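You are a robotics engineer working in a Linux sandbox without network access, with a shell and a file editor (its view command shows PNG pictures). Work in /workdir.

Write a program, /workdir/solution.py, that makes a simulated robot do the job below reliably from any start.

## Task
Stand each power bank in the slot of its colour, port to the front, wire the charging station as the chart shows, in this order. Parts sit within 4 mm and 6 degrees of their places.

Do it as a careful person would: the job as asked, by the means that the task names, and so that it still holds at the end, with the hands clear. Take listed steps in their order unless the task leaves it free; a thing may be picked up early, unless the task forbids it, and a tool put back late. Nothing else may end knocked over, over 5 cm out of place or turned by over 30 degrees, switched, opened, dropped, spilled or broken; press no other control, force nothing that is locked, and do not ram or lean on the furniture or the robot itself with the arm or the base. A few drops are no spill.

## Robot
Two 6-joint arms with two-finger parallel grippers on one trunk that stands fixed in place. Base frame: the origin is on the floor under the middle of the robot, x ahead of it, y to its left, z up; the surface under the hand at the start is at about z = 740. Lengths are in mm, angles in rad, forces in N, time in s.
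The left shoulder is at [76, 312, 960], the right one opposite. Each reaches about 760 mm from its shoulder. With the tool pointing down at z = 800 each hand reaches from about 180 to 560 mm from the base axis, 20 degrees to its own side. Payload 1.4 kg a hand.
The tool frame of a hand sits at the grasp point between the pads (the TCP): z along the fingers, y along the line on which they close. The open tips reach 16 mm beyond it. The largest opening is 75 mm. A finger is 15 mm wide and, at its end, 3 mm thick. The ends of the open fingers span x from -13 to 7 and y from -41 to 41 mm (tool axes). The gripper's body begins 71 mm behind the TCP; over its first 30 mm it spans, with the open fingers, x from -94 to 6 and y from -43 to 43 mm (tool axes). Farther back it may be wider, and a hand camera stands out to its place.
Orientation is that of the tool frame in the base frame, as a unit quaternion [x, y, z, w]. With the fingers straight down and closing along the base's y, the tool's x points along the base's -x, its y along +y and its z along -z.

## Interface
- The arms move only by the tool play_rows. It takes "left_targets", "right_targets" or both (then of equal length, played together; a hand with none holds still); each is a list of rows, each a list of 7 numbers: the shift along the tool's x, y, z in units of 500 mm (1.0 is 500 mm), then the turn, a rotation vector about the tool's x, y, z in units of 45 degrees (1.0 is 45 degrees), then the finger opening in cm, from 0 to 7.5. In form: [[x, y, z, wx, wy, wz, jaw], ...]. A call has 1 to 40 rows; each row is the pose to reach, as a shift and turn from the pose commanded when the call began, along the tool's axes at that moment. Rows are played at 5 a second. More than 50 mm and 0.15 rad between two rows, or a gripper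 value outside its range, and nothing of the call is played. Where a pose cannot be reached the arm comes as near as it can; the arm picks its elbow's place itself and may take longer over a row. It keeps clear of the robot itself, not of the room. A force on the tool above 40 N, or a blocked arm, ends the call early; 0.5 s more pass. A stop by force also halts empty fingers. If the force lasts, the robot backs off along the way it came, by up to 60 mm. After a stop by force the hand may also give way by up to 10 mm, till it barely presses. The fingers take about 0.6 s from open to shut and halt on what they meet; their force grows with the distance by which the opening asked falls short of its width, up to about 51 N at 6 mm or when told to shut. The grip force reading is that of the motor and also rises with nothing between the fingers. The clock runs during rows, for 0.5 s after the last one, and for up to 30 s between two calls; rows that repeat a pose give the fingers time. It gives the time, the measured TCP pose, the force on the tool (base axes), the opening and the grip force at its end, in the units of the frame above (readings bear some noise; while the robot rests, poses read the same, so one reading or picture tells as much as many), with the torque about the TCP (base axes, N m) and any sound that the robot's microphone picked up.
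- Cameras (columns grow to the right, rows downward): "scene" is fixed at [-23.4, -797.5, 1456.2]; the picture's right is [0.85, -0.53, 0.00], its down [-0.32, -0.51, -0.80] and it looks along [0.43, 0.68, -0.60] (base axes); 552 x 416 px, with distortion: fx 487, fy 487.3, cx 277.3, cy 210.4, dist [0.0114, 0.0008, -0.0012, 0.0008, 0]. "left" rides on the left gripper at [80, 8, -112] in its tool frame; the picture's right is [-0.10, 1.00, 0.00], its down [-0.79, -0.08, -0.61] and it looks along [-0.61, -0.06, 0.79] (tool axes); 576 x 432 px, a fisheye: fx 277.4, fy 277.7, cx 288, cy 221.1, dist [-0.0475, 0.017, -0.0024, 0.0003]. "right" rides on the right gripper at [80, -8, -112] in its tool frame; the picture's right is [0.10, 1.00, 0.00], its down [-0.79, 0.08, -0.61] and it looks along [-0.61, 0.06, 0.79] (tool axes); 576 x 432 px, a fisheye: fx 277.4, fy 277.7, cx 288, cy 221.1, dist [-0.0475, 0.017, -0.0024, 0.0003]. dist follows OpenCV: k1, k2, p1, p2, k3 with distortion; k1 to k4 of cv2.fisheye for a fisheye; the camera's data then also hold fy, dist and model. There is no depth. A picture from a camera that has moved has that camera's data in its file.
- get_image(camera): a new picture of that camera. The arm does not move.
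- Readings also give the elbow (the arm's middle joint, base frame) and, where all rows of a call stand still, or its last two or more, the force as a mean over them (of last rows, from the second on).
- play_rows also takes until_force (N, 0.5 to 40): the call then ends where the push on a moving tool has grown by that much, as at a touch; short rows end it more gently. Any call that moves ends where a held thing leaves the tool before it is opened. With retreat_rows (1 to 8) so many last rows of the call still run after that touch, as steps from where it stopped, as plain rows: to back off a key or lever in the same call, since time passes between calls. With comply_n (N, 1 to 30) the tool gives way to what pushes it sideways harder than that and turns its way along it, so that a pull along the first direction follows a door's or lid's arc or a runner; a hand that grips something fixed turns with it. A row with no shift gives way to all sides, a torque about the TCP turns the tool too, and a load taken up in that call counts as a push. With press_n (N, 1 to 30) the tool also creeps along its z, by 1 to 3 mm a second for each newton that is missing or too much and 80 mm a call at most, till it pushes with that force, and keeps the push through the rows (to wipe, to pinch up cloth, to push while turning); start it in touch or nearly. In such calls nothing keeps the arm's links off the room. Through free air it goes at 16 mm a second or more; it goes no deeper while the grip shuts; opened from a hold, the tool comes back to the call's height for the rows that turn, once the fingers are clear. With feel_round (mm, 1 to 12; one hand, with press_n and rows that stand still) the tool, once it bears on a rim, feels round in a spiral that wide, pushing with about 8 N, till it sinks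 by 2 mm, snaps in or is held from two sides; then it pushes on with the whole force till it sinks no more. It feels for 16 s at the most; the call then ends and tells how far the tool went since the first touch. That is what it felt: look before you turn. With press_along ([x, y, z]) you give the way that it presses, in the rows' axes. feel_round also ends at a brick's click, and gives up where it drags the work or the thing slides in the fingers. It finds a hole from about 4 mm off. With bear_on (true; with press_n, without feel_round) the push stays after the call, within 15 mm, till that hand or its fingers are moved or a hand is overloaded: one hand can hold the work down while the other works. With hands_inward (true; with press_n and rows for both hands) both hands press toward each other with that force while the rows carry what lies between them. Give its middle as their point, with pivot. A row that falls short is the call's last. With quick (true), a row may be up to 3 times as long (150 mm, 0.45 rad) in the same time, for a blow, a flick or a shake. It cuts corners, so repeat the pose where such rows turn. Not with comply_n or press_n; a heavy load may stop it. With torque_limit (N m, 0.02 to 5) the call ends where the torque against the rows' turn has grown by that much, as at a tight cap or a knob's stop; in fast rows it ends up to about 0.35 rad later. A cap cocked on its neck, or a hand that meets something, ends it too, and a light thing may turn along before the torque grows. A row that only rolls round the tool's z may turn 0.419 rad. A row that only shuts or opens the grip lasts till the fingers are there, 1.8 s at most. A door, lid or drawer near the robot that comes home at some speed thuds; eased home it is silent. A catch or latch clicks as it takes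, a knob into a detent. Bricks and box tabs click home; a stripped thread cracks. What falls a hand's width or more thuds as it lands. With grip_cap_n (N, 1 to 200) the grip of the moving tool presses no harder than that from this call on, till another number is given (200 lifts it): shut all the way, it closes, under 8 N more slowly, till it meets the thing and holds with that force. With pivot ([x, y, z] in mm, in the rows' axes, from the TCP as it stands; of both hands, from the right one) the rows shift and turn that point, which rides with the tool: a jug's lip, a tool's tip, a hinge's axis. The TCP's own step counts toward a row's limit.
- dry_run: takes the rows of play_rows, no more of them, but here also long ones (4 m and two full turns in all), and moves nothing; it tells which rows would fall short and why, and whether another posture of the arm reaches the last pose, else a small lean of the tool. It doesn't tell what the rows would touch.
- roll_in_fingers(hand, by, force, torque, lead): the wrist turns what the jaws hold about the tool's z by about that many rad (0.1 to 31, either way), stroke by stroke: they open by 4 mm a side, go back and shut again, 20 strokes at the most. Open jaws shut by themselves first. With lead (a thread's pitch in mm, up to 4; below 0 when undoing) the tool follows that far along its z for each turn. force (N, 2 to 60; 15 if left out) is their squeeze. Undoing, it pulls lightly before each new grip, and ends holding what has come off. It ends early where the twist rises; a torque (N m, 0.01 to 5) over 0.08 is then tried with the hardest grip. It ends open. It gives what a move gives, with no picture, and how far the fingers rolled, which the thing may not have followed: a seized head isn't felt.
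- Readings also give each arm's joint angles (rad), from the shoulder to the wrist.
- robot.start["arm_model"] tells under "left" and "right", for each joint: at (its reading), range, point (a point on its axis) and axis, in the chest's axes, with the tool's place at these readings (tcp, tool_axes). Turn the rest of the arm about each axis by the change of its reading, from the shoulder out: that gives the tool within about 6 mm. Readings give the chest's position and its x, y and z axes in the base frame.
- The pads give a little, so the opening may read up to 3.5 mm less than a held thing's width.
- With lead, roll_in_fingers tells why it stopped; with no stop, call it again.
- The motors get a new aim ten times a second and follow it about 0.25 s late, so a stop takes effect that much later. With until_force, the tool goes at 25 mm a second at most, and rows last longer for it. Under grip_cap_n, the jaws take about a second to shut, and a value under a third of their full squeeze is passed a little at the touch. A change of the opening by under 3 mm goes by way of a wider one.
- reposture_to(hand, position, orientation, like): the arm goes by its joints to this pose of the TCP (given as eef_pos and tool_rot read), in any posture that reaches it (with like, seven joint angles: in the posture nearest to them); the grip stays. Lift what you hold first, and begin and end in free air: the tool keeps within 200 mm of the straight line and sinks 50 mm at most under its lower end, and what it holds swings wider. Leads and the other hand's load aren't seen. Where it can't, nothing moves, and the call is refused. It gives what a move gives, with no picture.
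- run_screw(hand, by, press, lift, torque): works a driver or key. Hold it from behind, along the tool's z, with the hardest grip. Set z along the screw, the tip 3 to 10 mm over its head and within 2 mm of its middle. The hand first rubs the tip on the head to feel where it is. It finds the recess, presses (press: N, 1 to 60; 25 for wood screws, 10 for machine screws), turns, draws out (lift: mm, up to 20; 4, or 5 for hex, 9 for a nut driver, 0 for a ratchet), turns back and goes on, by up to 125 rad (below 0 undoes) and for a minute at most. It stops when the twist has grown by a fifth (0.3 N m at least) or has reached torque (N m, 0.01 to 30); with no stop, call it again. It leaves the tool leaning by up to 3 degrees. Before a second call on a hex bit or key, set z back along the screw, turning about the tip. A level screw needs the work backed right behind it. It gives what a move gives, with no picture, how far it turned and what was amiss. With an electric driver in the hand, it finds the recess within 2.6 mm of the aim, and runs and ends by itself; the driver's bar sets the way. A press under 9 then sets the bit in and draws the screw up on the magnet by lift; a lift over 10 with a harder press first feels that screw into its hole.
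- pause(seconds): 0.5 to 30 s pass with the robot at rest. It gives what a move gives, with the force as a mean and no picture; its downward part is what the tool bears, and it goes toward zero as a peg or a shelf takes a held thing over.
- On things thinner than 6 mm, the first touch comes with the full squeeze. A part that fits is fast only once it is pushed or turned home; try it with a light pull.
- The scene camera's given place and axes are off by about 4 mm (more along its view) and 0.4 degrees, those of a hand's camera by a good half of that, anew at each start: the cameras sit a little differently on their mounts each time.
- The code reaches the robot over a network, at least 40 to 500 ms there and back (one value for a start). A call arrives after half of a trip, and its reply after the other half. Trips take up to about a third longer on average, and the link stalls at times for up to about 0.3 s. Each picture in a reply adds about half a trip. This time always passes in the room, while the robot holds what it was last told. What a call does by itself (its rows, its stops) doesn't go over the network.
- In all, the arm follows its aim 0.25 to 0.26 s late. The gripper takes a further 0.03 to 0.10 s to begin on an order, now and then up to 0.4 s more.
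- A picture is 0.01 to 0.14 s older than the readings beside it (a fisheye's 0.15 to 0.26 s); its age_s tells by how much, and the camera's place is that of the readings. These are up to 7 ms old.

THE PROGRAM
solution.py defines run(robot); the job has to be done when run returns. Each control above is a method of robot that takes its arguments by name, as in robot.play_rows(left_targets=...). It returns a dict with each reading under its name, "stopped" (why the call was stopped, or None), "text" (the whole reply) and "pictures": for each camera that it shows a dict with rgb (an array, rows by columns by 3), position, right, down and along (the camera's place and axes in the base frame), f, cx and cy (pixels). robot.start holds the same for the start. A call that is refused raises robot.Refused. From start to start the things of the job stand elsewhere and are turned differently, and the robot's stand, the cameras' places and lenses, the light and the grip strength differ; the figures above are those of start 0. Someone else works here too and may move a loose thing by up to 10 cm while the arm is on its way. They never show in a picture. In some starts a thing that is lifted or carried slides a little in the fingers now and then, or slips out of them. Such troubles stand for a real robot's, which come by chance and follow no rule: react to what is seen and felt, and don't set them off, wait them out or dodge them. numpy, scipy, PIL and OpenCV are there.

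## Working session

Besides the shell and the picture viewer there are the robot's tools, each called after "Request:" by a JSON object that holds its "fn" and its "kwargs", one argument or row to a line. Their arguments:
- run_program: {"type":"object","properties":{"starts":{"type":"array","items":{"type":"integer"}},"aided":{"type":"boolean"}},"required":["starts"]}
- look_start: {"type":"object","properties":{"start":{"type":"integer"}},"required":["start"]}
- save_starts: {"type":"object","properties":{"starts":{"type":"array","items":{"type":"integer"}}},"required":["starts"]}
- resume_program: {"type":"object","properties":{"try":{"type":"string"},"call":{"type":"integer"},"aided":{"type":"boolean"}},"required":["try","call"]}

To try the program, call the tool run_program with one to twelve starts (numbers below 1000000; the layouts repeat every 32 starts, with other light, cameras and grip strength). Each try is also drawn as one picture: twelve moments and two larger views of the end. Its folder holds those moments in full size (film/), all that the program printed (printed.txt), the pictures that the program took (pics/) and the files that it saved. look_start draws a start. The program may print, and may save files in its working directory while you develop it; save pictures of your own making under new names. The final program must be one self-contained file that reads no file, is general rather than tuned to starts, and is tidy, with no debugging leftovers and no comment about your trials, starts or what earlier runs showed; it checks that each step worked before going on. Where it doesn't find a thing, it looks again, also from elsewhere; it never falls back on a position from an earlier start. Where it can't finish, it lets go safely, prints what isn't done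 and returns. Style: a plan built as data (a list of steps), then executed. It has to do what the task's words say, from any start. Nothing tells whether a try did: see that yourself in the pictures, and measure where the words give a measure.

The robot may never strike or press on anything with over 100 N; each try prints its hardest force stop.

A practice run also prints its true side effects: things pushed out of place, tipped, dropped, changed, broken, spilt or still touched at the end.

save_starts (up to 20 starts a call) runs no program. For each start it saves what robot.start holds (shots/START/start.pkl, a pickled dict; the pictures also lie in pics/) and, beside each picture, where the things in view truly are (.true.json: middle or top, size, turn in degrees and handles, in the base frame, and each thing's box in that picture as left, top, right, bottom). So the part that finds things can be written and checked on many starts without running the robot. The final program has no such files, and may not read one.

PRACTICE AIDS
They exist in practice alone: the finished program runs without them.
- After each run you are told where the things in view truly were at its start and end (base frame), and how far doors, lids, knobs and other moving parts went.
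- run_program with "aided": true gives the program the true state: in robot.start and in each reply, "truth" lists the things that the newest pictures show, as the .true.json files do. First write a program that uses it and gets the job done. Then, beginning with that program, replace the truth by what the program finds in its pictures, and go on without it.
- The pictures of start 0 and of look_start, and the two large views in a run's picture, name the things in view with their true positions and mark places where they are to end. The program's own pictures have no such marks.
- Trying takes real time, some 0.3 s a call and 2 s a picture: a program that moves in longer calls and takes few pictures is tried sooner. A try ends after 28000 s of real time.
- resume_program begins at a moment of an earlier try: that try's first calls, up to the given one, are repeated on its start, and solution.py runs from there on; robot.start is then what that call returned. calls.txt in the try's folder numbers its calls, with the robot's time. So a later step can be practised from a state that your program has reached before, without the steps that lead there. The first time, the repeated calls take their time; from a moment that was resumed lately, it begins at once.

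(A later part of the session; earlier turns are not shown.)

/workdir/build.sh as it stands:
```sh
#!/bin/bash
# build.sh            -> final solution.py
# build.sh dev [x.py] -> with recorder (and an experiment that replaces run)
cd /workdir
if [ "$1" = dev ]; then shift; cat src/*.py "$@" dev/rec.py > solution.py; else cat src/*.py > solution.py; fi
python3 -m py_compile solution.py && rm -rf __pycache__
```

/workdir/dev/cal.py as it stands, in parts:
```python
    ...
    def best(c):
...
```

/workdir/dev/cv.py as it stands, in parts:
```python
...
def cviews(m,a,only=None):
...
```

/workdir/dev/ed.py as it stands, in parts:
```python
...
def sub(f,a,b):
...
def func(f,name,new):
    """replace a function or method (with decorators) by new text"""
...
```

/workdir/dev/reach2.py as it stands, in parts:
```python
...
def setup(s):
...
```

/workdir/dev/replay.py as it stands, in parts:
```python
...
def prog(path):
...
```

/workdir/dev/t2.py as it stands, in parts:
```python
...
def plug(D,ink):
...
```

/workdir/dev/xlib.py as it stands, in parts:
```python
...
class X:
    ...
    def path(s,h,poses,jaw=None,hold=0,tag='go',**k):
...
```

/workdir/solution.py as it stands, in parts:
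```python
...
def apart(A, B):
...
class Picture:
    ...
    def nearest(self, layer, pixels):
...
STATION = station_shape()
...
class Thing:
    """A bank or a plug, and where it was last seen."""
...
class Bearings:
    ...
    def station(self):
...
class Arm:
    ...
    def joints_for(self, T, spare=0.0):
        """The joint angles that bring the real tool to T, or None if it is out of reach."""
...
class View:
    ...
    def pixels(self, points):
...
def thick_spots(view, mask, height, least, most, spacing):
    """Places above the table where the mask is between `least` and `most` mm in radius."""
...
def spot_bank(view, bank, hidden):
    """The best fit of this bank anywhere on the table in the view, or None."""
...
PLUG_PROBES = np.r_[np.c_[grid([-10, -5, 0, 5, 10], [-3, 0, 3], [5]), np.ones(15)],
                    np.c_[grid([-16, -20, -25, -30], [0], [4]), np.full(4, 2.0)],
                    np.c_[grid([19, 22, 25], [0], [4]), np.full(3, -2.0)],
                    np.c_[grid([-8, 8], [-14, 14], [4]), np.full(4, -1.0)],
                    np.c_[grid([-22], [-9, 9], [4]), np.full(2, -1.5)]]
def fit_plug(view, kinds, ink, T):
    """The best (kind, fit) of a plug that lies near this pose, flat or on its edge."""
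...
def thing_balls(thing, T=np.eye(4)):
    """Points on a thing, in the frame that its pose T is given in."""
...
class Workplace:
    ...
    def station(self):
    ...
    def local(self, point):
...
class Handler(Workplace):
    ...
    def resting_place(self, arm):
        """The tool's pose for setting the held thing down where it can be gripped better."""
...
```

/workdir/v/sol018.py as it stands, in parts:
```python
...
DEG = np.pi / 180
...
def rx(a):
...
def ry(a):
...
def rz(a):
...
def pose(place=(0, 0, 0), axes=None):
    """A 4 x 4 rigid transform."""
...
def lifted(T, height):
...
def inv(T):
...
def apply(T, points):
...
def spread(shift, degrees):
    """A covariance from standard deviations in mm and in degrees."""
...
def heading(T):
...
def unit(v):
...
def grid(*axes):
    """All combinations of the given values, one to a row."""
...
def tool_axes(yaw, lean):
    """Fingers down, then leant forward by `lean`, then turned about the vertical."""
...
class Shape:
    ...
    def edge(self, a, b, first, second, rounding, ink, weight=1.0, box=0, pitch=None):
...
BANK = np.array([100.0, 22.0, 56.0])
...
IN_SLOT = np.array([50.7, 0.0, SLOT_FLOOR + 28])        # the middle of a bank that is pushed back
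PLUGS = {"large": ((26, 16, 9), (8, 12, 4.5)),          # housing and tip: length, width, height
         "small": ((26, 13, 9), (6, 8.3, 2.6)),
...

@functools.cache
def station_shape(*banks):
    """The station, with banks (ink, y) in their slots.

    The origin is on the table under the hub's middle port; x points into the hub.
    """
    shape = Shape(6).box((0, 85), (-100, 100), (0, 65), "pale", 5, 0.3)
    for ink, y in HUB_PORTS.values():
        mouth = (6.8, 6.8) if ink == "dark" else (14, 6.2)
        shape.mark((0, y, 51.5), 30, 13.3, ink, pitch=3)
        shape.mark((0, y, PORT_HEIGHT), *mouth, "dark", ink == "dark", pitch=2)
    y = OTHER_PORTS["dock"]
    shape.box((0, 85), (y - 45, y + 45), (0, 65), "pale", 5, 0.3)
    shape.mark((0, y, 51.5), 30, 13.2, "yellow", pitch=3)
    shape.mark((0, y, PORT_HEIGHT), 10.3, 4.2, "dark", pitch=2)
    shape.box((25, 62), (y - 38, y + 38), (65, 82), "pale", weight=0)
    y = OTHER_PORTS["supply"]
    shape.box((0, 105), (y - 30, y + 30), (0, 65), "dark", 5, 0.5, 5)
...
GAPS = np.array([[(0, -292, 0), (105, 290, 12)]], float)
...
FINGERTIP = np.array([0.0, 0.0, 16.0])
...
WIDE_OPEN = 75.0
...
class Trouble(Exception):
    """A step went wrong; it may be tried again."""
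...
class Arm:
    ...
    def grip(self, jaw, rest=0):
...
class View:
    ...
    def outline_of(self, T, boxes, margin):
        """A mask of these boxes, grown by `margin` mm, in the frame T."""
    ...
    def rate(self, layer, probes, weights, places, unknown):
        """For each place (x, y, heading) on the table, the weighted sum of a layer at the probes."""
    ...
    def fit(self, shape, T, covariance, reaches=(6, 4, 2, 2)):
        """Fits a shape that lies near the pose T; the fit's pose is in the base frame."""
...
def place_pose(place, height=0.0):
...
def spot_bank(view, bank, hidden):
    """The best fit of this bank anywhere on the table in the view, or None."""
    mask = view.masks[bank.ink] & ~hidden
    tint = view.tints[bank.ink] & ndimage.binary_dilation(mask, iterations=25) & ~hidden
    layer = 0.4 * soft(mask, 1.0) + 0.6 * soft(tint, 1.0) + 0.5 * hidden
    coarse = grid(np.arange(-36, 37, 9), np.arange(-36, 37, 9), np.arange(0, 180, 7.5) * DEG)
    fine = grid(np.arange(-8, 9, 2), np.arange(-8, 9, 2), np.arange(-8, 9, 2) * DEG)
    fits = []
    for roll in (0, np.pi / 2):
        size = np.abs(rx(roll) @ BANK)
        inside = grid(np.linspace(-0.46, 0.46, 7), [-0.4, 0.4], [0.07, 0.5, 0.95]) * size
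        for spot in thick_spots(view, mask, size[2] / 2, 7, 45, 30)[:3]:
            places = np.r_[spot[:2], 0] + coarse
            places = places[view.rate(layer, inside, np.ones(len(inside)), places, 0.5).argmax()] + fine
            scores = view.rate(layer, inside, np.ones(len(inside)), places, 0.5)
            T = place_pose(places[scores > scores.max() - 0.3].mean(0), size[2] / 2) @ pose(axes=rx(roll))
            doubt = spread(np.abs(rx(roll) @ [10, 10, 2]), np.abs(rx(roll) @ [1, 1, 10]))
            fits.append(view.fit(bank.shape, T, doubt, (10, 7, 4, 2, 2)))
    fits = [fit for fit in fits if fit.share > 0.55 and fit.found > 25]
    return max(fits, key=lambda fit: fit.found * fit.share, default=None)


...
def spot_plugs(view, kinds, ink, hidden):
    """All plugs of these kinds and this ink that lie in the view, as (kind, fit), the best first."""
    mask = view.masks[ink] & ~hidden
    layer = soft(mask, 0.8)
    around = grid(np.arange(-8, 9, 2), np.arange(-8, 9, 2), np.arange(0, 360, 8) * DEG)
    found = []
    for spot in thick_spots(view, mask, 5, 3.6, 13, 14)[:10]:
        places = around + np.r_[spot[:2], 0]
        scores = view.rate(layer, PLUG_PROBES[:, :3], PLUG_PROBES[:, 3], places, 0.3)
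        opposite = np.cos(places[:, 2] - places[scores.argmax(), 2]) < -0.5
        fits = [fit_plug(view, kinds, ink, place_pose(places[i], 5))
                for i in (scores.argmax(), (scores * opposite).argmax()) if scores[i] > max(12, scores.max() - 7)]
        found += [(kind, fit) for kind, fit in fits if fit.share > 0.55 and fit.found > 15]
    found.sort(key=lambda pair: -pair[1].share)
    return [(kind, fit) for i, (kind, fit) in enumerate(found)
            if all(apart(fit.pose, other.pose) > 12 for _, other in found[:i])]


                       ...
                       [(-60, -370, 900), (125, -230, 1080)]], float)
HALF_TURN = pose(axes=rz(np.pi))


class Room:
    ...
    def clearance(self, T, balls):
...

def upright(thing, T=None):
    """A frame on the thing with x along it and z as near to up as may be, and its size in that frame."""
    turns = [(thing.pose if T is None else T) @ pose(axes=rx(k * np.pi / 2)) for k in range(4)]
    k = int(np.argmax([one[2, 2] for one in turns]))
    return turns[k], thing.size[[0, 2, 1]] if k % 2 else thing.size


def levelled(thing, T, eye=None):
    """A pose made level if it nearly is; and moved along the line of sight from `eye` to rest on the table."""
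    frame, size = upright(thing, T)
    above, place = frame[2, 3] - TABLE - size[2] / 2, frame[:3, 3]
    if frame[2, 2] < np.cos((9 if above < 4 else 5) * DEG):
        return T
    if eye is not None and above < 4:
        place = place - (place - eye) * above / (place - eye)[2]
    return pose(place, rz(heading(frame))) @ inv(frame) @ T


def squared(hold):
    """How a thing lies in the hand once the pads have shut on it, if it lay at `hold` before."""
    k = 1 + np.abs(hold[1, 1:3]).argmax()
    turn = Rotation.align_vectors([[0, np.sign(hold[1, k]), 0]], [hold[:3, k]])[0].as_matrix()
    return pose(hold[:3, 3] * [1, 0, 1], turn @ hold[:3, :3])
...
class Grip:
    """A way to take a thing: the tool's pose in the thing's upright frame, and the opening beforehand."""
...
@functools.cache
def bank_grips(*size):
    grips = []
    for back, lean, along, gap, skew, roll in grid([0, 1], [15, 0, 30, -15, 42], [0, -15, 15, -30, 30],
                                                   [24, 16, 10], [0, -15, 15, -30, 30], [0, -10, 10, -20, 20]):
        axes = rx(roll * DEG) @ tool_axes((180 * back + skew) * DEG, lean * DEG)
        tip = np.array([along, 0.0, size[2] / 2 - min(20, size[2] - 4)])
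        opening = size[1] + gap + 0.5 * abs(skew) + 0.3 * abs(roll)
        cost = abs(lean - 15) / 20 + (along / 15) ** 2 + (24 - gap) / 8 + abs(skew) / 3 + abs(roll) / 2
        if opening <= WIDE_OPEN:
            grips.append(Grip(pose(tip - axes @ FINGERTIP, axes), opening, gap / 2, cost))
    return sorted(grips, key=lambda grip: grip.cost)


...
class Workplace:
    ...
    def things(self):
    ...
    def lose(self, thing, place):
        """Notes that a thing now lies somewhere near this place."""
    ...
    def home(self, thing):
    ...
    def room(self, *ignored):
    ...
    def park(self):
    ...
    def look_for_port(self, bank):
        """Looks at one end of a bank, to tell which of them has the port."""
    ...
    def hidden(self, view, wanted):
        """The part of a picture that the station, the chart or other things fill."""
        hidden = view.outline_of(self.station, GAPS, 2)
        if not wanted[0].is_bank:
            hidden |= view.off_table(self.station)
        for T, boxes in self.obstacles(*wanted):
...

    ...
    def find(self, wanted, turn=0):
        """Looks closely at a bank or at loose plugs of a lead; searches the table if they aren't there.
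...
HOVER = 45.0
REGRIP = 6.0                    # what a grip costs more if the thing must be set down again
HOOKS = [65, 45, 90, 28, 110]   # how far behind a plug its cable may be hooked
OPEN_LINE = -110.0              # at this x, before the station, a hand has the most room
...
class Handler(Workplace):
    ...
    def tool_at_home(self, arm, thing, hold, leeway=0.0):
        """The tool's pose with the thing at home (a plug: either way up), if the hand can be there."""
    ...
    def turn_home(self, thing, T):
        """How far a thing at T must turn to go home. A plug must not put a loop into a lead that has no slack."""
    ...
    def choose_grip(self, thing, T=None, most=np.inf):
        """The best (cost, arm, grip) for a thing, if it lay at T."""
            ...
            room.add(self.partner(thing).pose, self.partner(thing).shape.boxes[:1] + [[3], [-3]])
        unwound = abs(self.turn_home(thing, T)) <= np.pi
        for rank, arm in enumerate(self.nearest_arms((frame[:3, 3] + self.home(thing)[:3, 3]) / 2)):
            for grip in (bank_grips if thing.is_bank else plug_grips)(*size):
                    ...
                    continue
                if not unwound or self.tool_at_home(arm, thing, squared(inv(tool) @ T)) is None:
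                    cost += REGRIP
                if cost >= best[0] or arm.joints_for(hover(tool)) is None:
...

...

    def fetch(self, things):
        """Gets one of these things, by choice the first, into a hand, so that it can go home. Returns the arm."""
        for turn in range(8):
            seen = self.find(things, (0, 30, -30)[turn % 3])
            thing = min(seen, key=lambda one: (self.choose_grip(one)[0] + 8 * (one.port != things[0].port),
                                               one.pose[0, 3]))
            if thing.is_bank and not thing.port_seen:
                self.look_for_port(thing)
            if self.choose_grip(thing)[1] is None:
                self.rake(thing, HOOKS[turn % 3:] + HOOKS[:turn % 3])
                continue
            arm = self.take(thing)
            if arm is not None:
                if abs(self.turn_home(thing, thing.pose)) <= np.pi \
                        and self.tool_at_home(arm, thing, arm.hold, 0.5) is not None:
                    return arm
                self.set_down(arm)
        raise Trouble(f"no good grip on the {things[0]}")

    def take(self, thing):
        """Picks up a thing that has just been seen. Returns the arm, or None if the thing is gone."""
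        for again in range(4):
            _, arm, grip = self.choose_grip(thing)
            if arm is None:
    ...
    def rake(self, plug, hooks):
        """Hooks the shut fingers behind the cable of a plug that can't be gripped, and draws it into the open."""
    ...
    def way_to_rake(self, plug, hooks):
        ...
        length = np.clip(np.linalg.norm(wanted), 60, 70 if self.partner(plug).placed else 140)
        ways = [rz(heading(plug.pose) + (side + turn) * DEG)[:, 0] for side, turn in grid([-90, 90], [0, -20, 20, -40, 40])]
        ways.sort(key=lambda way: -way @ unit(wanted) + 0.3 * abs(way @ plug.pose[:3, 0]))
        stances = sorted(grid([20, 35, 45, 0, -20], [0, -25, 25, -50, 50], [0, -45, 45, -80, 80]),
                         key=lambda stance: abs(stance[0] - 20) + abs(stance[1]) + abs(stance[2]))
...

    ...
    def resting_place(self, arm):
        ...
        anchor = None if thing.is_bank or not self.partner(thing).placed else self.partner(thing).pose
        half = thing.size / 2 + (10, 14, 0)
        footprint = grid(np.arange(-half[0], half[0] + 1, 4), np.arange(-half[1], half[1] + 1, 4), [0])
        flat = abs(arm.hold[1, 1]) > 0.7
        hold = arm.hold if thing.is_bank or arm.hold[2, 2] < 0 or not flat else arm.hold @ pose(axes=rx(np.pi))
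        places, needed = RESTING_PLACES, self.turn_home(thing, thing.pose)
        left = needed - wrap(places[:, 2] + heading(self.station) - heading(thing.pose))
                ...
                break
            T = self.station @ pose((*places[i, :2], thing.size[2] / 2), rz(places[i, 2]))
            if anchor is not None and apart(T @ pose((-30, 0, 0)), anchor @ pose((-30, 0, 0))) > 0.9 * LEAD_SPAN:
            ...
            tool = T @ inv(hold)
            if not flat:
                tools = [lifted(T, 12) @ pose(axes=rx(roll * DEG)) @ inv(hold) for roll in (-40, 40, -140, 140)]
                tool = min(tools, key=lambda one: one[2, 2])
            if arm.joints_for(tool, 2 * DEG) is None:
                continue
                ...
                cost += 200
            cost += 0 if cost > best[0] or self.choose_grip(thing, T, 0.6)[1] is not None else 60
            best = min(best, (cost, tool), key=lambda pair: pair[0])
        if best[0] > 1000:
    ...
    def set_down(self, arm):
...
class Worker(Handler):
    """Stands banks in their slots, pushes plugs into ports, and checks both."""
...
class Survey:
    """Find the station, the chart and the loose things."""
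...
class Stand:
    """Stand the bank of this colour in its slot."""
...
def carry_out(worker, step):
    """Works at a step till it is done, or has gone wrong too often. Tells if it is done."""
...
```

```bash
cd /workdir && cp -r src v/src018 && python3 - <<'E'
import sys; sys.path.insert(0,'dev')
from ed import *
# --- stances
sub('40','''PLUGS = {"large"''','''ON_EDGE, ON_END = [rx(0), rx(np.pi)], [ry(np.pi / 2), ry(-np.pi / 2)]      # the ways that a bank can rest
FLAT = [rx(np.pi / 2), rx(-np.pi / 2)]
PLUGS = {"large"''')
func('70','upright','''
def upright(thing, T=None):
    """A frame on the thing with z as near to up as may be and y across it, and its size in that frame."""
    T = thing.pose if T is None else T
    turn = max(ON_EDGE + FLAT + ON_END * thing.is_bank, key=lambda one: T[2, :3] @ one[:, 2])
    return T @ pose(axes=turn), thing.size @ np.abs(turn).round()


def has_fallen(thing, T=None):
    return thing.is_bank and upright(thing, T)[1][2] != BANK[2]


def best_stance(thing, hold):
    """The best way to turn a held thing for setting it down, with the hand still above it.

    A bank that lay flat comes to stand on its end, and one from there on its edge. A plug that is held by its
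    broad sides is tilted, so that it drops flat.
    """
    stances = ON_EDGE * int(abs(hold[1, 1]) > 0.7)
    stances += ON_END + FLAT if thing.is_bank else [rx(roll * DEG) for roll in (-40, 40, -140, 140)]
    return min(stances, key=lambda stance: max(stance[2] @ hold[2, :3], -0.54))
''')
func('70','bank_grips','''
@functools.cache
def bank_grips(*size):
    """A fallen bank is best gripped with a strong lean: it can then be given a quarter turn."""
    leans = {15: 0, 0: 0.75, 30: 0.75, 42: 1.35, -15: 1.5} if size[2] == BANK[2] else \\
        {43: 0, 50: 0, 37: 1, 20: REGRIP, 0: REGRIP, -15: REGRIP}
    grips = []
    for back, lean, along, gap, skew, roll in grid([0, 1], list(leans), [0, -15, 15, -30, 30], [24, 16, 10],
                                                   [0, -15, 15, -30, 30], [0, -10, 10, -20, 20]):
        axes = rx(roll * DEG) @ tool_axes((180 * back + skew) * DEG, lean * DEG)
        tip = np.array([along, 0.0, size[2] / 2 - max(18, 0.36 * size[2])])
        opening = size[1] + gap + 0.5 * abs(skew) + 0.3 * abs(roll)
        cost = leans[lean] + (along / 15) ** 2 + (24 - gap) / 8 + abs(skew) / 3 + abs(roll) / 2
        if opening <= WIDE_OPEN and abs(along) < 0.4 * size[0]:
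            grips.append(Grip(pose(tip - axes @ FINGERTIP, axes), opening, gap / 2, cost))
    return sorted(grips, key=lambda grip: grip.cost)
''')
sub('85','''REGRIP = 6.0                    # what a grip costs more if the thing must be set down again
''','')
sub('70','''HALF_TURN = pose(axes=rz(np.pi))
''','''HALF_TURN = pose(axes=rz(np.pi))
REGRIP = 6.0                    # what a grip costs more if the thing must be set down again
''')
sub('85','''        unwound = abs(self.turn_home(thing, T)) <= np.pi
''','''        unwound, fallen = abs(self.turn_home(thing, T)) <= np.pi, has_fallen(thing, T)
''')
sub('85','''                if not unwound or self.tool_at_home(arm, thing, squared(inv(tool) @ T)) is None:
''','''                if not fallen and (not unwound or self.tool_at_home(arm, thing, squared(inv(tool) @ T)) is None):
''')
func('85','fetch','''
    def fetch(self, things):
        """Gets one of these things, by choice the first, into a hand, so that it can go home. Returns the arm."""
        look_again = False
        for turn in range(9):
            seen = self.find(things, (0, 30, -30)[turn % 3])
            thing = min(seen, key=lambda one: (self.choose_grip(one)[0] + 8 * (one.port != things[0].port),
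                                               one.pose[0, 3]))
            if thing.is_bank and not thing.port_seen and not has_fallen(thing):
                self.look_for_port(thing)
            if self.choose_grip(thing)[1] is None:
                look_again = len(seen) < len(things) and not look_again
                if not look_again:
                    self.rake(thing, HOOKS[turn % 3:] + HOOKS[:turn % 3])
                continue
            arm = self.take(thing)
            if arm is not None:
                if abs(self.turn_home(thing, thing.pose)) <= np.pi \\
                        and self.tool_at_home(arm, thing, arm.hold, 0.5) is not None:
                    return arm
                self.set_down(arm)
        raise Trouble(f"no good grip on the {things[0]}")
''')
sub('85','''        ways = [rz(heading(plug.pose) + (side + turn) * DEG)[:, 0] for side, turn in grid([-90, 90], [0, -20, 20, -40, 40])]
        ways.sort(key=lambda way: -way @ unit(wanted) + 0.3 * abs(way @ plug.pose[:3, 0]))
''','''
        def drawback(way):
            nose = apply(plug.pose, (15, 0, 0)) + 0.9 * length * way
            crowding = max(0, 45 - room.clearance(pose(nose), np.zeros((1, 4)))) / 60
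            return crowding - way @ unit(wanted) + 0.3 * abs(way @ plug.pose[:3, 0])

        turns = grid([-90, 90], [0, -20, 20, -40, 40]).sum(1)
        ways = sorted([rz(heading(plug.pose) + turn * DEG)[:, 0] for turn in turns], key=drawback)
''')
sub('85','''        half = thing.size / 2 + (10, 14, 0)
''','''        stance = best_stance(thing, arm.hold)
        extent, hold = np.abs(stance) @ thing.size, arm.hold @ pose(axes=stance.T)
        tilted = 0.1 < abs(stance[2, 2]) < 0.9
        half = np.maximum(extent, thing.size) / 2 + (10, 14, 0)
''')
sub('85','''        flat = abs(arm.hold[1, 1]) > 0.7
        hold = arm.hold if thing.is_bank or arm.hold[2, 2] < 0 or not flat else arm.hold @ pose(axes=rx(np.pi))
''','')
sub('85','''(*places[i, :2], thing.size[2] / 2)''','''(*places[i, :2], extent[2] / 2 + 8 * tilted)''')
sub('85','''            if not flat:
                tools = [lifted(T, 12) @ pose(axes=rx(roll * DEG)) @ inv(hold) for roll in (-40, 40, -140, 140)]
                tool = min(tools, key=lambda one: one[2, 2])
''','')
sub('85','''            cost += 0 if cost > best[0] or self.choose_grip(thing, T, 0.6)[1] is not None else 60
''','''            if cost < best[0] and self.choose_grip(thing, T if tilted else T @ pose(axes=stance), 1.1)[1] is None:
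                cost += 200 if thing.is_bank else 60
''')
sub('60','''    for roll in (0, np.pi / 2):
        size = np.abs(rx(roll) @ BANK)
''','''    for stance in (ON_EDGE[0], FLAT[0], ON_END[0]):
        size = np.abs(stance @ BANK)
''')
sub('60','''size[2] / 2) @ pose(axes=rx(roll))
            doubt = spread(np.abs(rx(roll) @ [10, 10, 2]), np.abs(rx(roll) @ [1, 1, 10]))''','''size[2] / 2) @ pose(axes=stance)
            doubt = spread(np.abs([10, 10, 2] @ stance), np.abs([1, 1, 10] @ stance))''')
E
./build.sh dev; cat dev/reach2.py | head -40; cat > dev/t13.py <<'E'
from cv import *
m=prog('/workdir/solution.py'); m0=prog('/workdir/v/sol018.py')
for v in cviews(m,'18_13',[195,204,206,208,210,212,272,276,278,286,304]):
    hid=v.outline_of(v.W,np.r_[m.GAPS,m.station_shape(('red',248),('green',200),('blue',152)).boxes],2)|v.outline_of(v.W@m.pose((200,0,0))@m.CHART_LEAN,m.CHART_BOARD,8)
    for mm in (m0,m):
        print(v.n,[(k,m.apply(m.inv(v.W),f.pose[:3,3]).round(),round(m.heading(f.pose)/m.DEG),round(f.share,2)) for k,f in mm.spot_plugs(v,['large','small'],'blue',hid)])
E
cd dev; python3 t13.py
```

```text
from replay import *
import json,glob,time,collections
m=prog('/workdir/solution.py'); DEG=m.DEG; np.set_printoptions(precision=0,suppress=True,linewidth=200)
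class R: pass
def setup(s):
    r=R(); r.start=pickle.load(open(f'/workdir/shots/{s}/start.pkl','rb')); w=m.Worker(r)
    W=pickle.load(open('/workdir/v/stations.pkl','rb'))[s]; w.bearings.state[[0,1,3]]=*W[:2,3],m.heading(W); w.station_known=True; w.chart=pickle.load(open('/workdir/v/charts.pkl','rb'))[s]
    th={}
    for f in glob.glob(f'/workdir/shots/{s}/pics/*.true.json'):
        for t in json.load(open(f))['things']: th[(t['name'],tuple(t['centre']))]=t
    for b in w.banks.values(): b.pose=w.slot(b)
    return w,th
def plugs(th,n):
    t=[t for t in th.values() if t['name']==n+' lead']
    c=np.array(t[0]['corners']); c=c[np.argsort(-c[:,2])]
    ends=c[:2,:2]; bot=c[2:,:2].mean(0); d=m.unit(ends[1]-ends[0])[::-1]*[1,-1]; d*=np.sign(d@(ends.mean(0)-bot))
    P=[t for t in th.values() if 'plug' in t['name']]; out=[]
    for e in ends:
        t=min(P,key=lambda t:np.linalg.norm(t['centre'][:2]-e))
        if np.linalg.norm(t['centre'][:2]-e)<25: out.append(m.pose(t['centre'],m.rz((t['yaw']+90)*DEG))@m.pose((0,0,.5)))
        else: out.append(m.pose(np.r_[e+d*20,744.5],m.rz(np.arctan2(d[1],d[0]))))
    return out,bot
if __name__=='__main__':
  for s,n in((2,'black'),(4,'black'),(5,'red'),(16,'black'),(23,'black'),(25,'green'),(13,'black'),(7,'red'),(22,'green'),(27,'green'),(16,'yellow'),(19,'yellow'),(28,'blue')):
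    w,th=setup(s); p=w.leads['dark' if n=='black' else n][0]; Ps,bot=plugs(th,n)
    for T in Ps:
        p.pose=T; room=w.room(p); c=collections.Counter(); bg=-99
        for arm in w.arms.values():
            for g in m.plug_grips(*p.size):
                tool=T@g.tool
                if arm.joints_for(tool,1.5*DEG) is None: continue
                if arm.joints_for(w.hover(tool)) is None: c['hover']+=1; continue
                b=m.hand_balls(g.opening); gap=min(room.clearance(tool,b),room.clearance(w.hover(tool),b)); bg=max(bg,gap)
                c['room' if gap<=2 else 'table' if m.over_table(tool,b[b[:,3]>0])<=8 else 'ok']+=1
        sh=m.SHOULDERS['left' if T[1,3]>0 else 'right']
        print(s,n,T[:2,3],'h',round(m.heading(T)/DEG),'r',round(np.linalg.norm(T[:2,3]-sh[:2])),'az',round(np.arctan2(*(T[:2,3]-sh[:2])[::-1])/DEG),'U',bot,'st',m.apply(m.inv(w.station),T[:3,3])[:2],dict(c),round(bg))
195 [('small', array([233., 324.,   3.]), -42, np.float64(0.97))]
195 [('small', array([233., 324.,   3.]), -42, np.float64(0.97))]
204 []
204 []
206 []
206 []
208 []
208 []
210 []
210 []
212 []
212 []
272 [('large', array([ 77., 305.,   3.]), -88, np.float64(0.6))]
272 [('large', array([ 77., 305.,   3.]), -88, np.float64(0.6))]
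276 []
276 []
278 []
278 []
286 [('large', array([ 76., 308.,   8.]), -90, np.float64(0.63))]
286 [('large', array([ 76., 308.,   8.]), -90, np.float64(0.63))]
304 []
304 []
```

```bash
cd /workdir && cat > dev/t14.py <<'E'
from cv import *
m=prog('/workdir/solution.py')
for v in cviews(m,'18_13',[195,204,206,208,276,286,304]):
    hid=v.outline_of(v.W,np.r_[m.GAPS,m.station_shape(('red',248),('green',200),('blue',152)).boxes],2)|v.outline_of(v.W@m.pose((200,0,0))@m.CHART_LEAN,m.CHART_BOARD,8)
    mask=v.masks['blue']&~hid
    print(v.n,[m.apply(m.inv(v.W),s)[:2].round() for s in m.thick_spots(v,mask,5,3.6,18,14)[:6]])
    for k,T in (('small',m.pose((78,298,4.5),m.rz(-88*m.DEG))),('large',m.pose((62,298,4.5),m.rz(-84*m.DEG)))):
        kk,f=m.fit_plug(v,['large','small'],'blue',v.W@T); P=m.inv(v.W)@f.pose
        print('   ',k,kk,P[:3,3].round(),round(m.heading(P)/m.DEG),round(f.share,2),round(f.found), 'hidden',v.picture.nearest(hid,v.pixels(m.apply(v.W@T,m.PLUG_PROBES[:15,:3]-[0,0,4.5]))).mean().round(2))
E
cd dev; python3 t14.py
```

```text
195 [array([ 91., 306.]), array([235., 320.])]
    small small [ 75. 295.   3.] -90 0.26 13 hidden 0.4
    large large [ 62. 302.   5.] -85 0.05 8 hidden 0.4
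204 [array([ 62., 304.])]
    small small [ 78. 297.   4.] -86 0.8 44 hidden 0.4
    large large [ 62. 297.   4.] -83 0.65 39 hidden 0.4
206 [array([ 73., 302.])]
    small small [ 78. 296.   4.] -89 0.61 34 hidden 0.27
    large large [ 62. 298.   4.] -84 0.65 41 hidden 0.27
208 [array([ 65., 302.])]
    small small [ 78. 297.   5.] -88 0.87 46 hidden 0.33
    large large [ 62. 298.   4.] -83 0.65 42 hidden 0.33
276 [array([ 73., 306.])]
    small small [ 78. 297.   4.] -88 0.53 29 hidden 0.4
    large large [ 62. 298.   4.] -84 0.61 36 hidden 0.4
286 [array([ 61., 309.]), array([ 78., 310.])]
    small small [ 78. 297.   4.] -88 0.86 40 hidden 0.6
    large large [ 62. 297.   4.] -84 0.68 37 hidden 0.6
304 [array([ 62., 308.]), array([ 78., 308.])]
    small small [ 78. 297.   4.] -88 0.59 32 hidden 0.6
    large large [ 62. 298.   4.] -83 0.63 36 hidden 0.6
```

```bash
cd /workdir && python3 - <<'E'
import sys; sys.path.insert(0,'dev')
from ed import *
sub('80','''        hidden = view.outline_of(self.station, GAPS, 2)
        if not wanted[0].is_bank:''','''        hidden = view.outline_of(self.station, GAPS if wanted[0].ink == "dark" else [], 2)
        if not wanted[0].is_bank:''')
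sub('60','''    around = grid(np.arange(-8, 9, 2), np.arange(-8, 9, 2), np.arange(0, 360, 8) * DEG)
    found = []
    for spot in thick_spots(view, mask, 5, 3.6, 13, 14)[:10]:
        places = around + np.r_[spot[:2], 0]
        scores = view.rate(layer, PLUG_PROBES[:, :3], PLUG_PROBES[:, 3], places, 0.3)
        opposite = np.cos(places[:, 2] - places[scores.argmax(), 2]) < -0.5
        fits = [fit_plug(view, kinds, ink, place_pose(places[i], 5))
                for i in (scores.argmax(), (scores * opposite).argmax()) if scores[i] > max(12, scores.max() - 7)]
''','''    around = grid(np.arange(-14, 15, 2), np.arange(-14, 15, 2), np.arange(0, 360, 8) * DEG)
    found = []
    for spot in thick_spots(view, mask, 5, 3.6, 18, 14)[:10]:
        places = around + np.r_[spot[:2], 0]
        scores = view.rate(layer, PLUG_PROBES[:, :3], PLUG_PROBES[:, 3], places, 0.3)
        change = places - places[scores.argmax()]
        kinds_of_place = [True, np.cos(change[:, 2]) < -0.5, np.hypot(*change[:, :2].T) > 11]
        fits = [fit_plug(view, kinds, ink, place_pose(places[i], 5))
                for i in [(scores * among).argmax() for among in kinds_of_place]
                if scores[i] > max(12, scores.max() - 7)]
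'''.replace('kinds_of_place','rivals'))
E
./build.sh dev; cd dev; sed -i 's/np.r_\[m.GAPS,m.station_shape((.red.,248),(.green.,200),(.blue.,152)).boxes\]/m.station_shape(("red",248),("green",200),("blue",152)).boxes/' t13.py; time python3 t13.py
```

```text
195 [('small', array([233., 324.,   3.]), -42, np.float64(0.97)), ('large', array([ 92., 298.,   4.]), -94, np.float64(0.78))]
195 [('small', array([233., 324.,   3.]), -42, np.float64(0.97)), ('large', array([ 92., 298.,   4.]), -94, np.float64(0.78))]
204 [('large', array([ 62., 297.,   4.]), -83, np.float64(0.65))]
204 [('small', array([ 78., 296.,   4.]), -89, np.float64(0.76)), ('large', array([ 62., 297.,   4.]), -83, np.float64(0.65))]
206 [('large', array([ 63., 298.,   3.]), -84, np.float64(0.64))]
206 [('large', array([ 63., 298.,   3.]), -84, np.float64(0.64)), ('small', array([ 78., 296.,   4.]), -90, np.float64(0.61))]
208 []
208 [('small', array([ 79., 297.,   4.]), -88, np.float64(0.87)), ('large', array([ 62., 298.,   4.]), -84, np.float64(0.66))]
210 []
210 []
212 [('large', array([ 62., 297.,   5.]), -86, np.float64(0.66))]
212 [('large', array([ 62., 297.,   5.]), -86, np.float64(0.66))]
272 [('small', array([ 79., 297.,   3.]), -90, np.float64(0.89))]
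272 [('small', array([ 79., 297.,   3.]), -90, np.float64(0.89))]
276 [('large', array([ 63., 299.,   3.]), -83, np.float64(0.61))]
276 [('large', array([ 63., 299.,   3.]), -83, np.float64(0.61))]
278 [('small', array([ 62., 299.,   2.]), -83, np.float64(0.6))]
278 [('small', array([ 62., 299.,   2.]), -83, np.float64(0.6)), ('small', array([ 79., 297.,   3.]), -88, np.float64(0.56))]
286 [('small', array([ 77., 297.,   4.]), -90, np.float64(0.84)), ('large', array([ 62., 300.,   5.]), -85, np.float64(0.67))]
286 [('small', array([ 77., 297.,   4.]), -90, np.float64(0.84)), ('large', array([ 62., 300.,   5.]), -85, np.float64(0.67))]
304 [('large', array([ 62., 298.,   4.]), -84, np.float64(0.63))]
304 [('large', array([ 62., 298.,   4.]), -84, np.float64(0.63)), ('small', array([ 79., 296.,   3.]), -89, np.float64(0.6))]
real	0m2.333s
user	0m2.431s
sys	0m0.104s
```

```bash
cd /workdir/dev && cat > t15.py <<'E'
from cv import *
import collections
m=prog('/workdir/solution.py'); c=collections.Counter()
for a,last in (('18_13',95),('18_16',79),('17_8',90),('17_13',90)):
  for v in cviews(m,a,lambda n,d:n<last and not d['held']):
    hid=v.outline_of(v.W,m.STATION.boxes,2)|v.outline_of(v.W@m.pose((200,0,0))@m.CHART_LEAN,m.CHART_BOARD,38)
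    for ink in m.SLOTS:
        b=m.Thing('bank',ink); f=m.spot_bank(v,b,hid)
        if f is None: continue
        z=m.upright(b,f.pose)[1][2]; c[z]+=1
        if z!=56: print(a,v.n,ink,z,m.apply(m.inv(v.W),f.pose[:3,3]).round(),round(f.share,2),round(f.found),round(m.apart(f.pose,v.camera)))
print(c)
E
time python3 t15.py
cat > reach6.py <<'E'
# flat banks anywhere: can they be stood up again (offline, no motion)
from reach2 import *
rng=np.random.default_rng(0)
for k in range(24):
    s=int(rng.integers(32)); w,th=setup(s); w.bare[:]=True
    for b in w.banks.values(): b.pose=None
    b=w.banks['red']
    while True:
        T=w.station@m.pose((rng.uniform(-150,120),rng.uniform(100,560),11),m.rz(rng.uniform(0,7))@m.FLAT[k%2])
        if w.room().clearance(np.eye(4),m.thing_balls(b,T))>15: break
    b.pose=T; out=[w.local(T[:3,3])[:2],round(m.heading(T)/DEG)]; t=time.time()
    for i in range(5):
        c,arm,g=w.choose_grip(b)
        if arm is None: out.append('NO GRIP'); break
        tool=m.upright(b)[0]@g.tool; hold=m.inv(tool)@b.pose
        out.append(f'| z{m.upright(b)[1][2]:.0f} {arm.hand[0]} c{c:.1f}')
        if w.tool_at_home(arm,b,hold,.5) is not None: out.append('HOME'); break
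        arm.held,arm.hold=b,hold; q=arm.joints_for(tool)
        class A(m.Arm):
            joints=q; opening=m.upright(b)[1][1]
        arm.__class__=A
        try: r=w.resting_place(arm)
        except m.Trouble as e: out.append(str(e)); break
        b.pose=r@hold; arm.held=None; out.append(f'-> {w.local(b.pose[:3,3])}')
    print(s,*out,round(time.time()-t,1))
E
time python3 reach6.py
```

```text
18_13 4 green 22.0 [ 77. 628.  10.] 0.58 46 881
18_13 11 blue 22.0 [  484. -3312.     8.] 0.58 46 3497
18_13 32 red 22.0 [ 1033. -1065.    10.] 0.93 36 1717
18_16 4 blue 22.0 [ 41. 338.  10.] 0.55 44 592
18_16 19 red 100.0 [ 11. 392.  50.] 0.55 29 243
18_16 38 green 22.0 [ 81. 559.  12.] 0.64 31 494
17_8 8 blue 22.0 [ 52. 374.  11.] 0.9 33 716
17_8 11 green 22.0 [122. 507.  11.] 0.79 28 559
17_8 13 blue 22.0 [ 45. 353.  11.] 0.85 30 261
17_13 4 green 22.0 [ 76. 627.  10.] 0.56 45 880
17_13 32 red 22.0 [ 1039. -1073.    10.] 0.89 38 1726
Counter({np.float64(56.0): 119, np.float64(22.0): 10, np.float64(100.0): 1})
Still running in the background as job /tmp/bash_jobs.1000/50d42f37042b (pid 5884).
real	0m18.566s
user	0m18.207s
sys	0m0.260s
```

```bash
cat /tmp/bash_jobs.1000/50d42f37042b/stdout | tail -n +13; kill -- -$(cat /tmp/bash_jobs.1000/50d42f37042b/pid)
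```

```text
27 [-77. 119.] 6 | z22 l c1.0 -> [-60. 250.  50.] | z100 l c0.0 -> [-60. 250.  28.] | z56 l c6.0 -> [-82. 250.  28.] | z56 l c6.0 -> [-82. 250.  28.] | z56 l c6.0 -> [-82. 250.  28.] 44.7
20 [ 70. 520.] -117 | z22 l c1.0 -> [-82. 250.  50.] | z100 l c0.0 -> [-60. 250.  28.] | z56 l c0.0 HOME 0.1
31 [ -3. 530.] -34 | z22 l c6.8 -> [-60. 250.  50.] | z100 l c0.0 -> [-60. 250.  28.] | z56 l c6.0 -> [-82. 250.  28.] | z56 l c6.0 -> [-82. 250.  28.] | z56 l c6.0 -> [-82. 250.  28.] 42.6
23 [-149.  494.] 13 | z22 l c2.0 -> [-60. 250.  50.] | z100 l c0.0 -> [-82. 250.  28.] | z56 l c6.0 -> [-82. 250.  28.] | z56 l c6.0 -> [-82. 250.  28.] | z56 l c6.0 -> [-82. 250.  28.] 37.5
24 [-103.  497.] -143 | z22 l c1.0 -> [-60. 250.  50.] | z100 l c0.0 -> [-60. 250.  28.] | z56 l c0.0 HOME 0.0
23 [-116.  408.] -100 | z22 l c1.0 -> [-60. 250.  50.] | z100 l c0.0 -> [-60. 250.  28.] | z56 l c0.0 HOME 0.0
8 [-46. 559.] 35 | z22 l c1.0 -> [-60. 250.  50.] | z100 l c0.0 -> [-60. 250.  28.] | z56 l c6.0 -> [-82. 250.  28.] | z56 l c6.0 -> [-82. 250.  28.] | z56 l c6.0 -> [-82. 250.  28.] 45.4
19 [ 35. 399.] -86 | z22 l c1.0 -> [-82. 250.  50.] | z100 l c0.0 -> [-82. 250.  28.] | z56 l c6.0 -> [-82. 250.  28.] | z56 l c6.0 -> [-82. 250.  28.] | z56 l c6.0 -> [-82. 250.  28.] 43.4
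22 [-114.  432.] -149 | z22 l c2.0 -> [-60. 250.  50.] | z100 l c0.0 -> [-60. 250.  28.] | z56 l c0.0 HOME 0.0
12 [-66. 323.] -5 | z22 l c1.0 -> [-82. 272.  50.] | z100 l c0.0 -> [-82. 272.  28.] | z56 l c6.0 -> [-82. 272.  28.] | z56 l c6.0 -> [-82. 272.  28.] | z56 l c6.0 -> [-82. 272.  28.] 44.4
2 [-53. 363.] 127 | z22 l c1.0 -> [-60. 250.  50.] | z100 l c0.0 -> [-60. 228.  28.] | z56 l c0.0 HOME 0.1
29 [-127.  483.] -44 | z22 l c2.0 -> [-82. 272.  50.] | z100 l c0.0 -> [-82. 272.  28.] | z56 l c6.0 -> [-82. 272.  28.] | z56 l c6.0 -> [-82. 272.  28.] | z56 l c6.0 -> [-82. 272.  28.] 40.3
10 [-109.  307.] -40 | z22 l c1.0 -> [-60. 250.  50.] | z100 l c0.0 -> [-60. 250.  28.] | z56 l c6.0 -> [-82. 250.  28.] | z56 l c6.0 -> [-82. 250.  28.] | z56 l c6.0 -> [-82. 250.  28.] 49.9
7 [-88. 124.] 164 | z22 l c1.0 -> [-60. 250.  50.] | z100 l c0.0 -> [-60. 250.  28.] | z56 l c0.0 HOME 0.0
31 [-125.  367.] 119 | z22 l c1.0 -> [-60. 250.  50.] | z100 l c0.0 -> [-60. 250.  28.] | z56 l c0.0 HOME 0.0
6 [119. 537.] -175 | z22 l c1.0 -> [-82. 250.  50.] | z100 l c0.0 -> [-60. 250.  28.] | z56 l c0.0 HOME 0.0
26 [-38. 438.] -77 | z22 l c2.0 -> [-60. 250.  50.] | z100 l c0.0 -> [-60. 250.  28.] | z56 l c6.0 -> [-82. 250.  28.] | z56 l c6.0 -> [-82. 250.  28.] | z56 l c6.0 -> [-82. 250.  28.] 41.9
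24 [100. 545.] 5 | z22 l c1.0 -> [-82. 250.  50.] | z100 l c0.0 -> [-82. 250.  28.] | z56 l c6.0 -> [-82. 250.  28.] | z56 l c6.0 -> [-82. 250.  28.] | z56 l c6.0 -> [-82. 250.  28.] 38.8
3 [115. 540.] 61 | z22 l c1.0 -> [-60. 250.  50.] | z100 l c0.0 -> [-60. 250.  28.] | z56 l c6.0 -> [-82. 250.  28.] | z56 l c6.0 -> [-82. 250.  28.] | z56 l c6.0 -> [-82. 250.  28.] 45.1
27 [113. 509.] -31 | z22 l c2.0 -> [-82. 250.  50.] | z100 l c0.0 -> [-82. 250.  28.] | z56 l c6.0 -> [-82. 250.  28.] | z56 l c6.0 -> [-82. 250.  28.] | z56 l c6.0 -> [-82. 250.  28.] 46.1
7 [-87. 469.] 12 | z22 l c1.0 -> [-60. 250.  50.] | z100 l c0.0 -> [-60. 250.  28.] | z56 l c6.0 -> [-82. 250.  28.] | z56 l c6.0 -> [-82. 250.  28.] | z56 l c6.0 -> [-82. 250.  28.] 37.6
15 [-78. 348.] 177 | z22 l c1.0 -> [-82. 272.  50.] | z100 l c0.0 -> [-82. 250.  28.] | z56 l c0.0 HOME 0.0
4 [-139.  437.] -116 | z22 l c1.0 -> [-60. 250.  50.] | z100 l c0.0 -> [-60. 250.  28.] | z56 l c0.0 HOME 0.0
29 [-142.  431.] 7 | z22 l c2.0 -> [-82. 272.  50.] | z100 l c0.0 -> [-82. 272.  28.] | z56 l c6.0 -> [-82. 272.  28.] | z56 l c6.0 -> [-82. 272.  28.] | z56 l c6.0 -> [-82. 272.  28.] 38.0
bash: kill: (-5884) - No such process
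```

```bash
cd /workdir && python3 - <<'E'
import sys; sys.path.insert(0,'dev')
from ed import *
sub('60','''    fits = []
    for stance in (ON_EDGE[0], FLAT[0], ON_END[0]):
''','''    fits = []
    for stance, share, found in ((ON_EDGE[0], 0.55, 25), (FLAT[0], 0.68, 36), (ON_END[0], 0.68, 36)):
''')
sub('60','''            fits.append(view.fit(bank.shape, T, doubt, (10, 7, 4, 2, 2)))
    fits = [fit for fit in fits if fit.share > 0.55 and fit.found > 25]
''','''            fit = view.fit(bank.shape, T, doubt, (10, 7, 4, 2, 2))
            if fit.share > share and fit.found > found:
                fits.append(fit)
''')
sub('85','''            if self.choose_grip(thing)[1] is None:
                look_again = len(seen) < len(things) and not look_again
                if not look_again:
                    self.rake(thing, HOOKS[turn % 3:] + HOOKS[:turn % 3])
                continue
            arm = self.take(thing)
''','''            awkward = self.choose_grip(thing)[1] is None
            look_again = not look_again and (has_fallen(thing) or awkward and len(seen) < len(things))
            if look_again:
                continue
            if awkward:
                self.rake(thing, HOOKS[turn % 3:] + HOOKS[:turn % 3])
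                continue
            arm = self.take(thing)
''')
E
cat > dev/x20.py <<'E'

# experiment: tip a bank over, then stand it
def run(robot):
    global best_stance
    w=Worker(robot); carry_out(w,Survey())
    for ink,roll in (('blue',40),('red',-40)):
        b=w.banks[ink]; w.find([b]); arm=w.take(b)
        keep=best_stance; best_stance=lambda t,h: rx(roll*DEG)
        try: w.set_down(arm)
        finally: best_stance=keep
        w.lose(b,b.pose[:3,3]); b.port_seen=False
        print(ink,carry_out(w,Stand(ink)))
    w.park()
E
./build.sh dev dev/x20.py
```

```text
(no output)
```

Request:
{"fn": "run_program", "kwargs": {
  "starts": [33,36,39,42],
  "aided": true
}}

```text
start 33: the program ran to its end; ended at 337 s after 144 calls; force stops 0; side effects: none; picture: runs/019_start33/film.png
truly, at the start (base frame, mm): power bank middle [520.0, 439.0, 768.0], turned -103.0 degrees; power bank middle [520.0, 520.0, 768.0], turned 112.0 degrees; power bank middle [505.0, 364.0, 768.0], turned -97.0 degrees; red lead middle [361.0, 365.0, 742.0]; large plug middle [347.0, 266.0, 744.0], turned -176.0 degrees; small plug middle [387.0, 270.0, 744.0], turned -176.0 degrees; green lead middle [372.0, -278.0, 742.0]; large plug middle [397.0, -182.0, 744.0], turned -3.0 degrees; small plug middle [357.0, -181.0, 744.0], turned -3.0 degrees; blue lead middle [624.0, 431.0, 742.0]; large plug middle [624.0, 332.0, 744.0], turned -168.0 degrees; small plug middle [663.0, 341.0, 744.0], turned -168.0 degrees; yellow lead middle [474.0, -352.0, 742.0]; small plug middle [452.0, -256.0, 744.0], turned 1.0 degrees; black lead middle [594.0, -393.0, 742.0]; round plug middle [639.0, -305.0, 745.0], turned -16.0 degrees
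truly, at the end (base frame, mm): power bank middle [509.0, 307.0, 774.0], turned -90.0 degrees; power bank middle [520.0, 520.0, 768.0], turned 112.0 degrees; power bank middle [509.0, 212.0, 774.0], turned 90.0 degrees; red lead middle [359.0, 360.0, 742.0]; large plug middle [347.0, 262.0, 744.0], turned -172.0 degrees; small plug middle [387.0, 265.0, 744.0], turned -179.0 degrees; green lead middle [372.0, -278.0, 742.0]; large plug middle [397.0, -182.0, 744.0], turned -3.0 degrees; small plug middle [357.0, -181.0, 744.0], turned -3.0 degrees; blue lead middle [624.0, 431.0, 742.0]; large plug middle [624.0, 332.0, 744.0], turned -168.0 degrees; small plug middle [663.0, 341.0, 744.0], turned -168.0 degrees; yellow lead middle [474.0, -352.0, 742.0]; large plug middle [491.0, -254.0, 744.0], turned 1.0 degrees; small plug middle [452.0, -256.0, 744.0], turned 1.0 degrees; black lead middle [594.0, -393.0, 742.0]
blue True
red True

start 36: the program ran to its end; ended at 376 s after 171 calls; force stops 0; side effects: none; picture: runs/019_start36/film.png
truly, at the start (base frame, mm): power bank middle [533.0, 354.0, 768.0], turned -89.0 degrees; power bank middle [588.0, 465.0, 768.0], turned -95.0 degrees; power bank middle [420.0, 195.0, 768.0], turned -103.0 degrees; red lead middle [425.0, 354.0, 742.0]; large plug middle [359.0, 280.0, 744.0], turned 150.0 degrees; small plug middle [394.0, 261.0, 744.0], turned 150.0 degrees; green lead middle [421.0, -416.0, 743.0]; large plug middle [391.0, -321.0, 745.0], turned 29.0 degrees; small plug middle [354.0, -344.0, 744.0], turned 33.0 degrees; blue lead middle [697.0, 298.0, 742.0]; large plug middle [650.0, 210.0, 744.0], turned 163.0 degrees; small plug middle [688.0, 200.0, 744.0], turned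 163.0 degrees; yellow lead middle [433.0, -356.0, 742.0]; large plug middle [458.0, -261.0, 744.0], turned 3.0 degrees; small plug middle [416.0, -259.0, 744.0], turned -4.0 degrees; black lead middle [660.0, -444.0, 742.0]
truly, at the end (base frame, mm): 
blue True
Trouble: stopped in row 9 (left hand): the held thing left the tool; the commanded pose is now the measured one.
red True

start 39: the program ran to its end; ended at 445 s after 197 calls; force stops 0; side effects: none; picture: runs/019_start39/film.png
truly, at the start (base frame, mm): power bank middle [560.0, 295.0, 768.0], turned -88.0 degrees; power bank middle [539.0, 386.0, 768.0], turned 12.0 degrees; power bank middle [554.0, 209.0, 768.0], turned -105.0 degrees; red lead middle [481.0, 220.0, 742.0]; large plug middle [442.0, 130.0, 744.0], turned 165.0 degrees; small plug middle [481.0, 121.0, 744.0], turned 165.0 degrees; green lead middle [398.0, -420.0, 742.0]; large plug middle [453.0, -338.0, 744.0], turned -23.0 degrees; small plug middle [416.0, -324.0, 744.0], turned -23.0 degrees; blue lead middle [724.0, 307.0, 742.0]; large plug middle [716.0, 207.0, 744.0], turned -173.0 degrees; yellow lead middle [568.0, -575.0, 742.0]; large plug middle [556.0, -476.0, 744.0], turned 19.0 degrees; small plug middle [519.0, -490.0, 744.0], turned 18.0 degrees; black lead middle [579.0, -491.0, 742.0]; round plug middle [572.0, -415.0, 745.0], turned -17.0 degrees
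truly, at the end (base frame, mm): power bank middle [553.0, 158.0, 779.0], turned -91.0 degrees; power bank middle [539.0, 386.0, 768.0], turned 12.0 degrees; power bank middle [559.0, 62.0, 774.0], turned 90.0 degrees; red lead middle [479.0, 223.0, 742.0]; large plug middle [442.0, 130.0, 744.0], turned 165.0 degrees; small plug middle [477.0, 127.0, 744.0], turned 161.0 degrees; green lead middle [398.0, -420.0, 742.0]; large plug middle [453.0, -338.0, 744.0], turned -23.0 degrees; small plug middle [416.0, -324.0, 744.0], turned -23.0 degrees; blue lead middle [724.0, 307.0, 742.0]; large plug middle [716.0, 207.0, 744.0], turned -173.0 degrees; small plug middle [755.0, 213.0, 744.0], turned -173.0 degrees; yellow lead middle [568.0, -575.0, 742.0]; large plug middle [556.0, -476.0, 744.0], turned 19.0 degrees; small plug middle [519.0, -490.0, 744.0], turned 18.0 degrees; black lead middle [579.0, -491.0, 742.0]
Trouble: the blue bank doesn't stand right.
blue True
Trouble: the red bank doesn't stand right.
red True

start 42: the program ran to its end; ended at 334 s after 152 calls; force stops 0; side effects: none; picture: runs/019_start42/film.png
truly, at the start (base frame, mm): power bank middle [470.0, 447.0, 768.0], turned -84.0 degrees; power bank middle [515.0, 533.0, 768.0], turned -110.0 degrees; power bank middle [481.0, 355.0, 768.0], turned -90.0 degrees; red lead middle [268.0, 368.0, 742.0]; large plug middle [311.0, 278.0, 744.0], turned -143.0 degrees; small plug middle [342.0, 304.0, 744.0], turned -143.0 degrees; green lead middle [428.0, -318.0, 742.0]; large plug middle [408.0, -218.0, 744.0], turned 33.0 degrees; small plug middle [375.0, -241.0, 744.0], turned 33.0 degrees; blue lead middle [712.0, 439.0, 742.0]; large plug middle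 [701.0, 340.0, 744.0], turned -175.0 degrees; small plug middle [740.0, 345.0, 744.0], turned -175.0 degrees; yellow lead middle [490.0, -370.0, 742.0]; large plug middle [493.0, -271.0, 744.0], turned 10.0 degrees; small plug middle [454.0, -279.0, 744.0], turned 10.0 degrees; black lead middle [609.0, -366.0, 742.0]
truly, at the end (base frame, mm): power bank middle [509.0, 307.0, 774.0], turned 90.0 degrees; power bank middle [515.0, 533.0, 768.0], turned -110.0 degrees; power bank middle [509.0, 212.0, 774.0], turned 90.0 degrees; red lead middle [268.0, 368.0, 742.0]; large plug middle [311.0, 278.0, 744.0], turned -143.0 degrees; small plug middle [342.0, 304.0, 744.0], turned -143.0 degrees; green lead middle [428.0, -318.0, 742.0]; large plug middle [408.0, -218.0, 744.0], turned 33.0 degrees; small plug middle [375.0, -241.0, 744.0], turned 33.0 degrees; blue lead middle [712.0, 439.0, 742.0]; large plug middle [701.0, 340.0, 744.0], turned -175.0 degrees; small plug middle [740.0, 345.0, 744.0], turned -175.0 degrees; yellow lead middle [490.0, -370.0, 742.0]; large plug middle [493.0, -271.0, 744.0], turned 10.0 degrees; small plug middle [454.0, -279.0, 744.0], turned 10.0 degrees; black lead middle [609.0, -366.0, 742.0]
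blue True
red True
```

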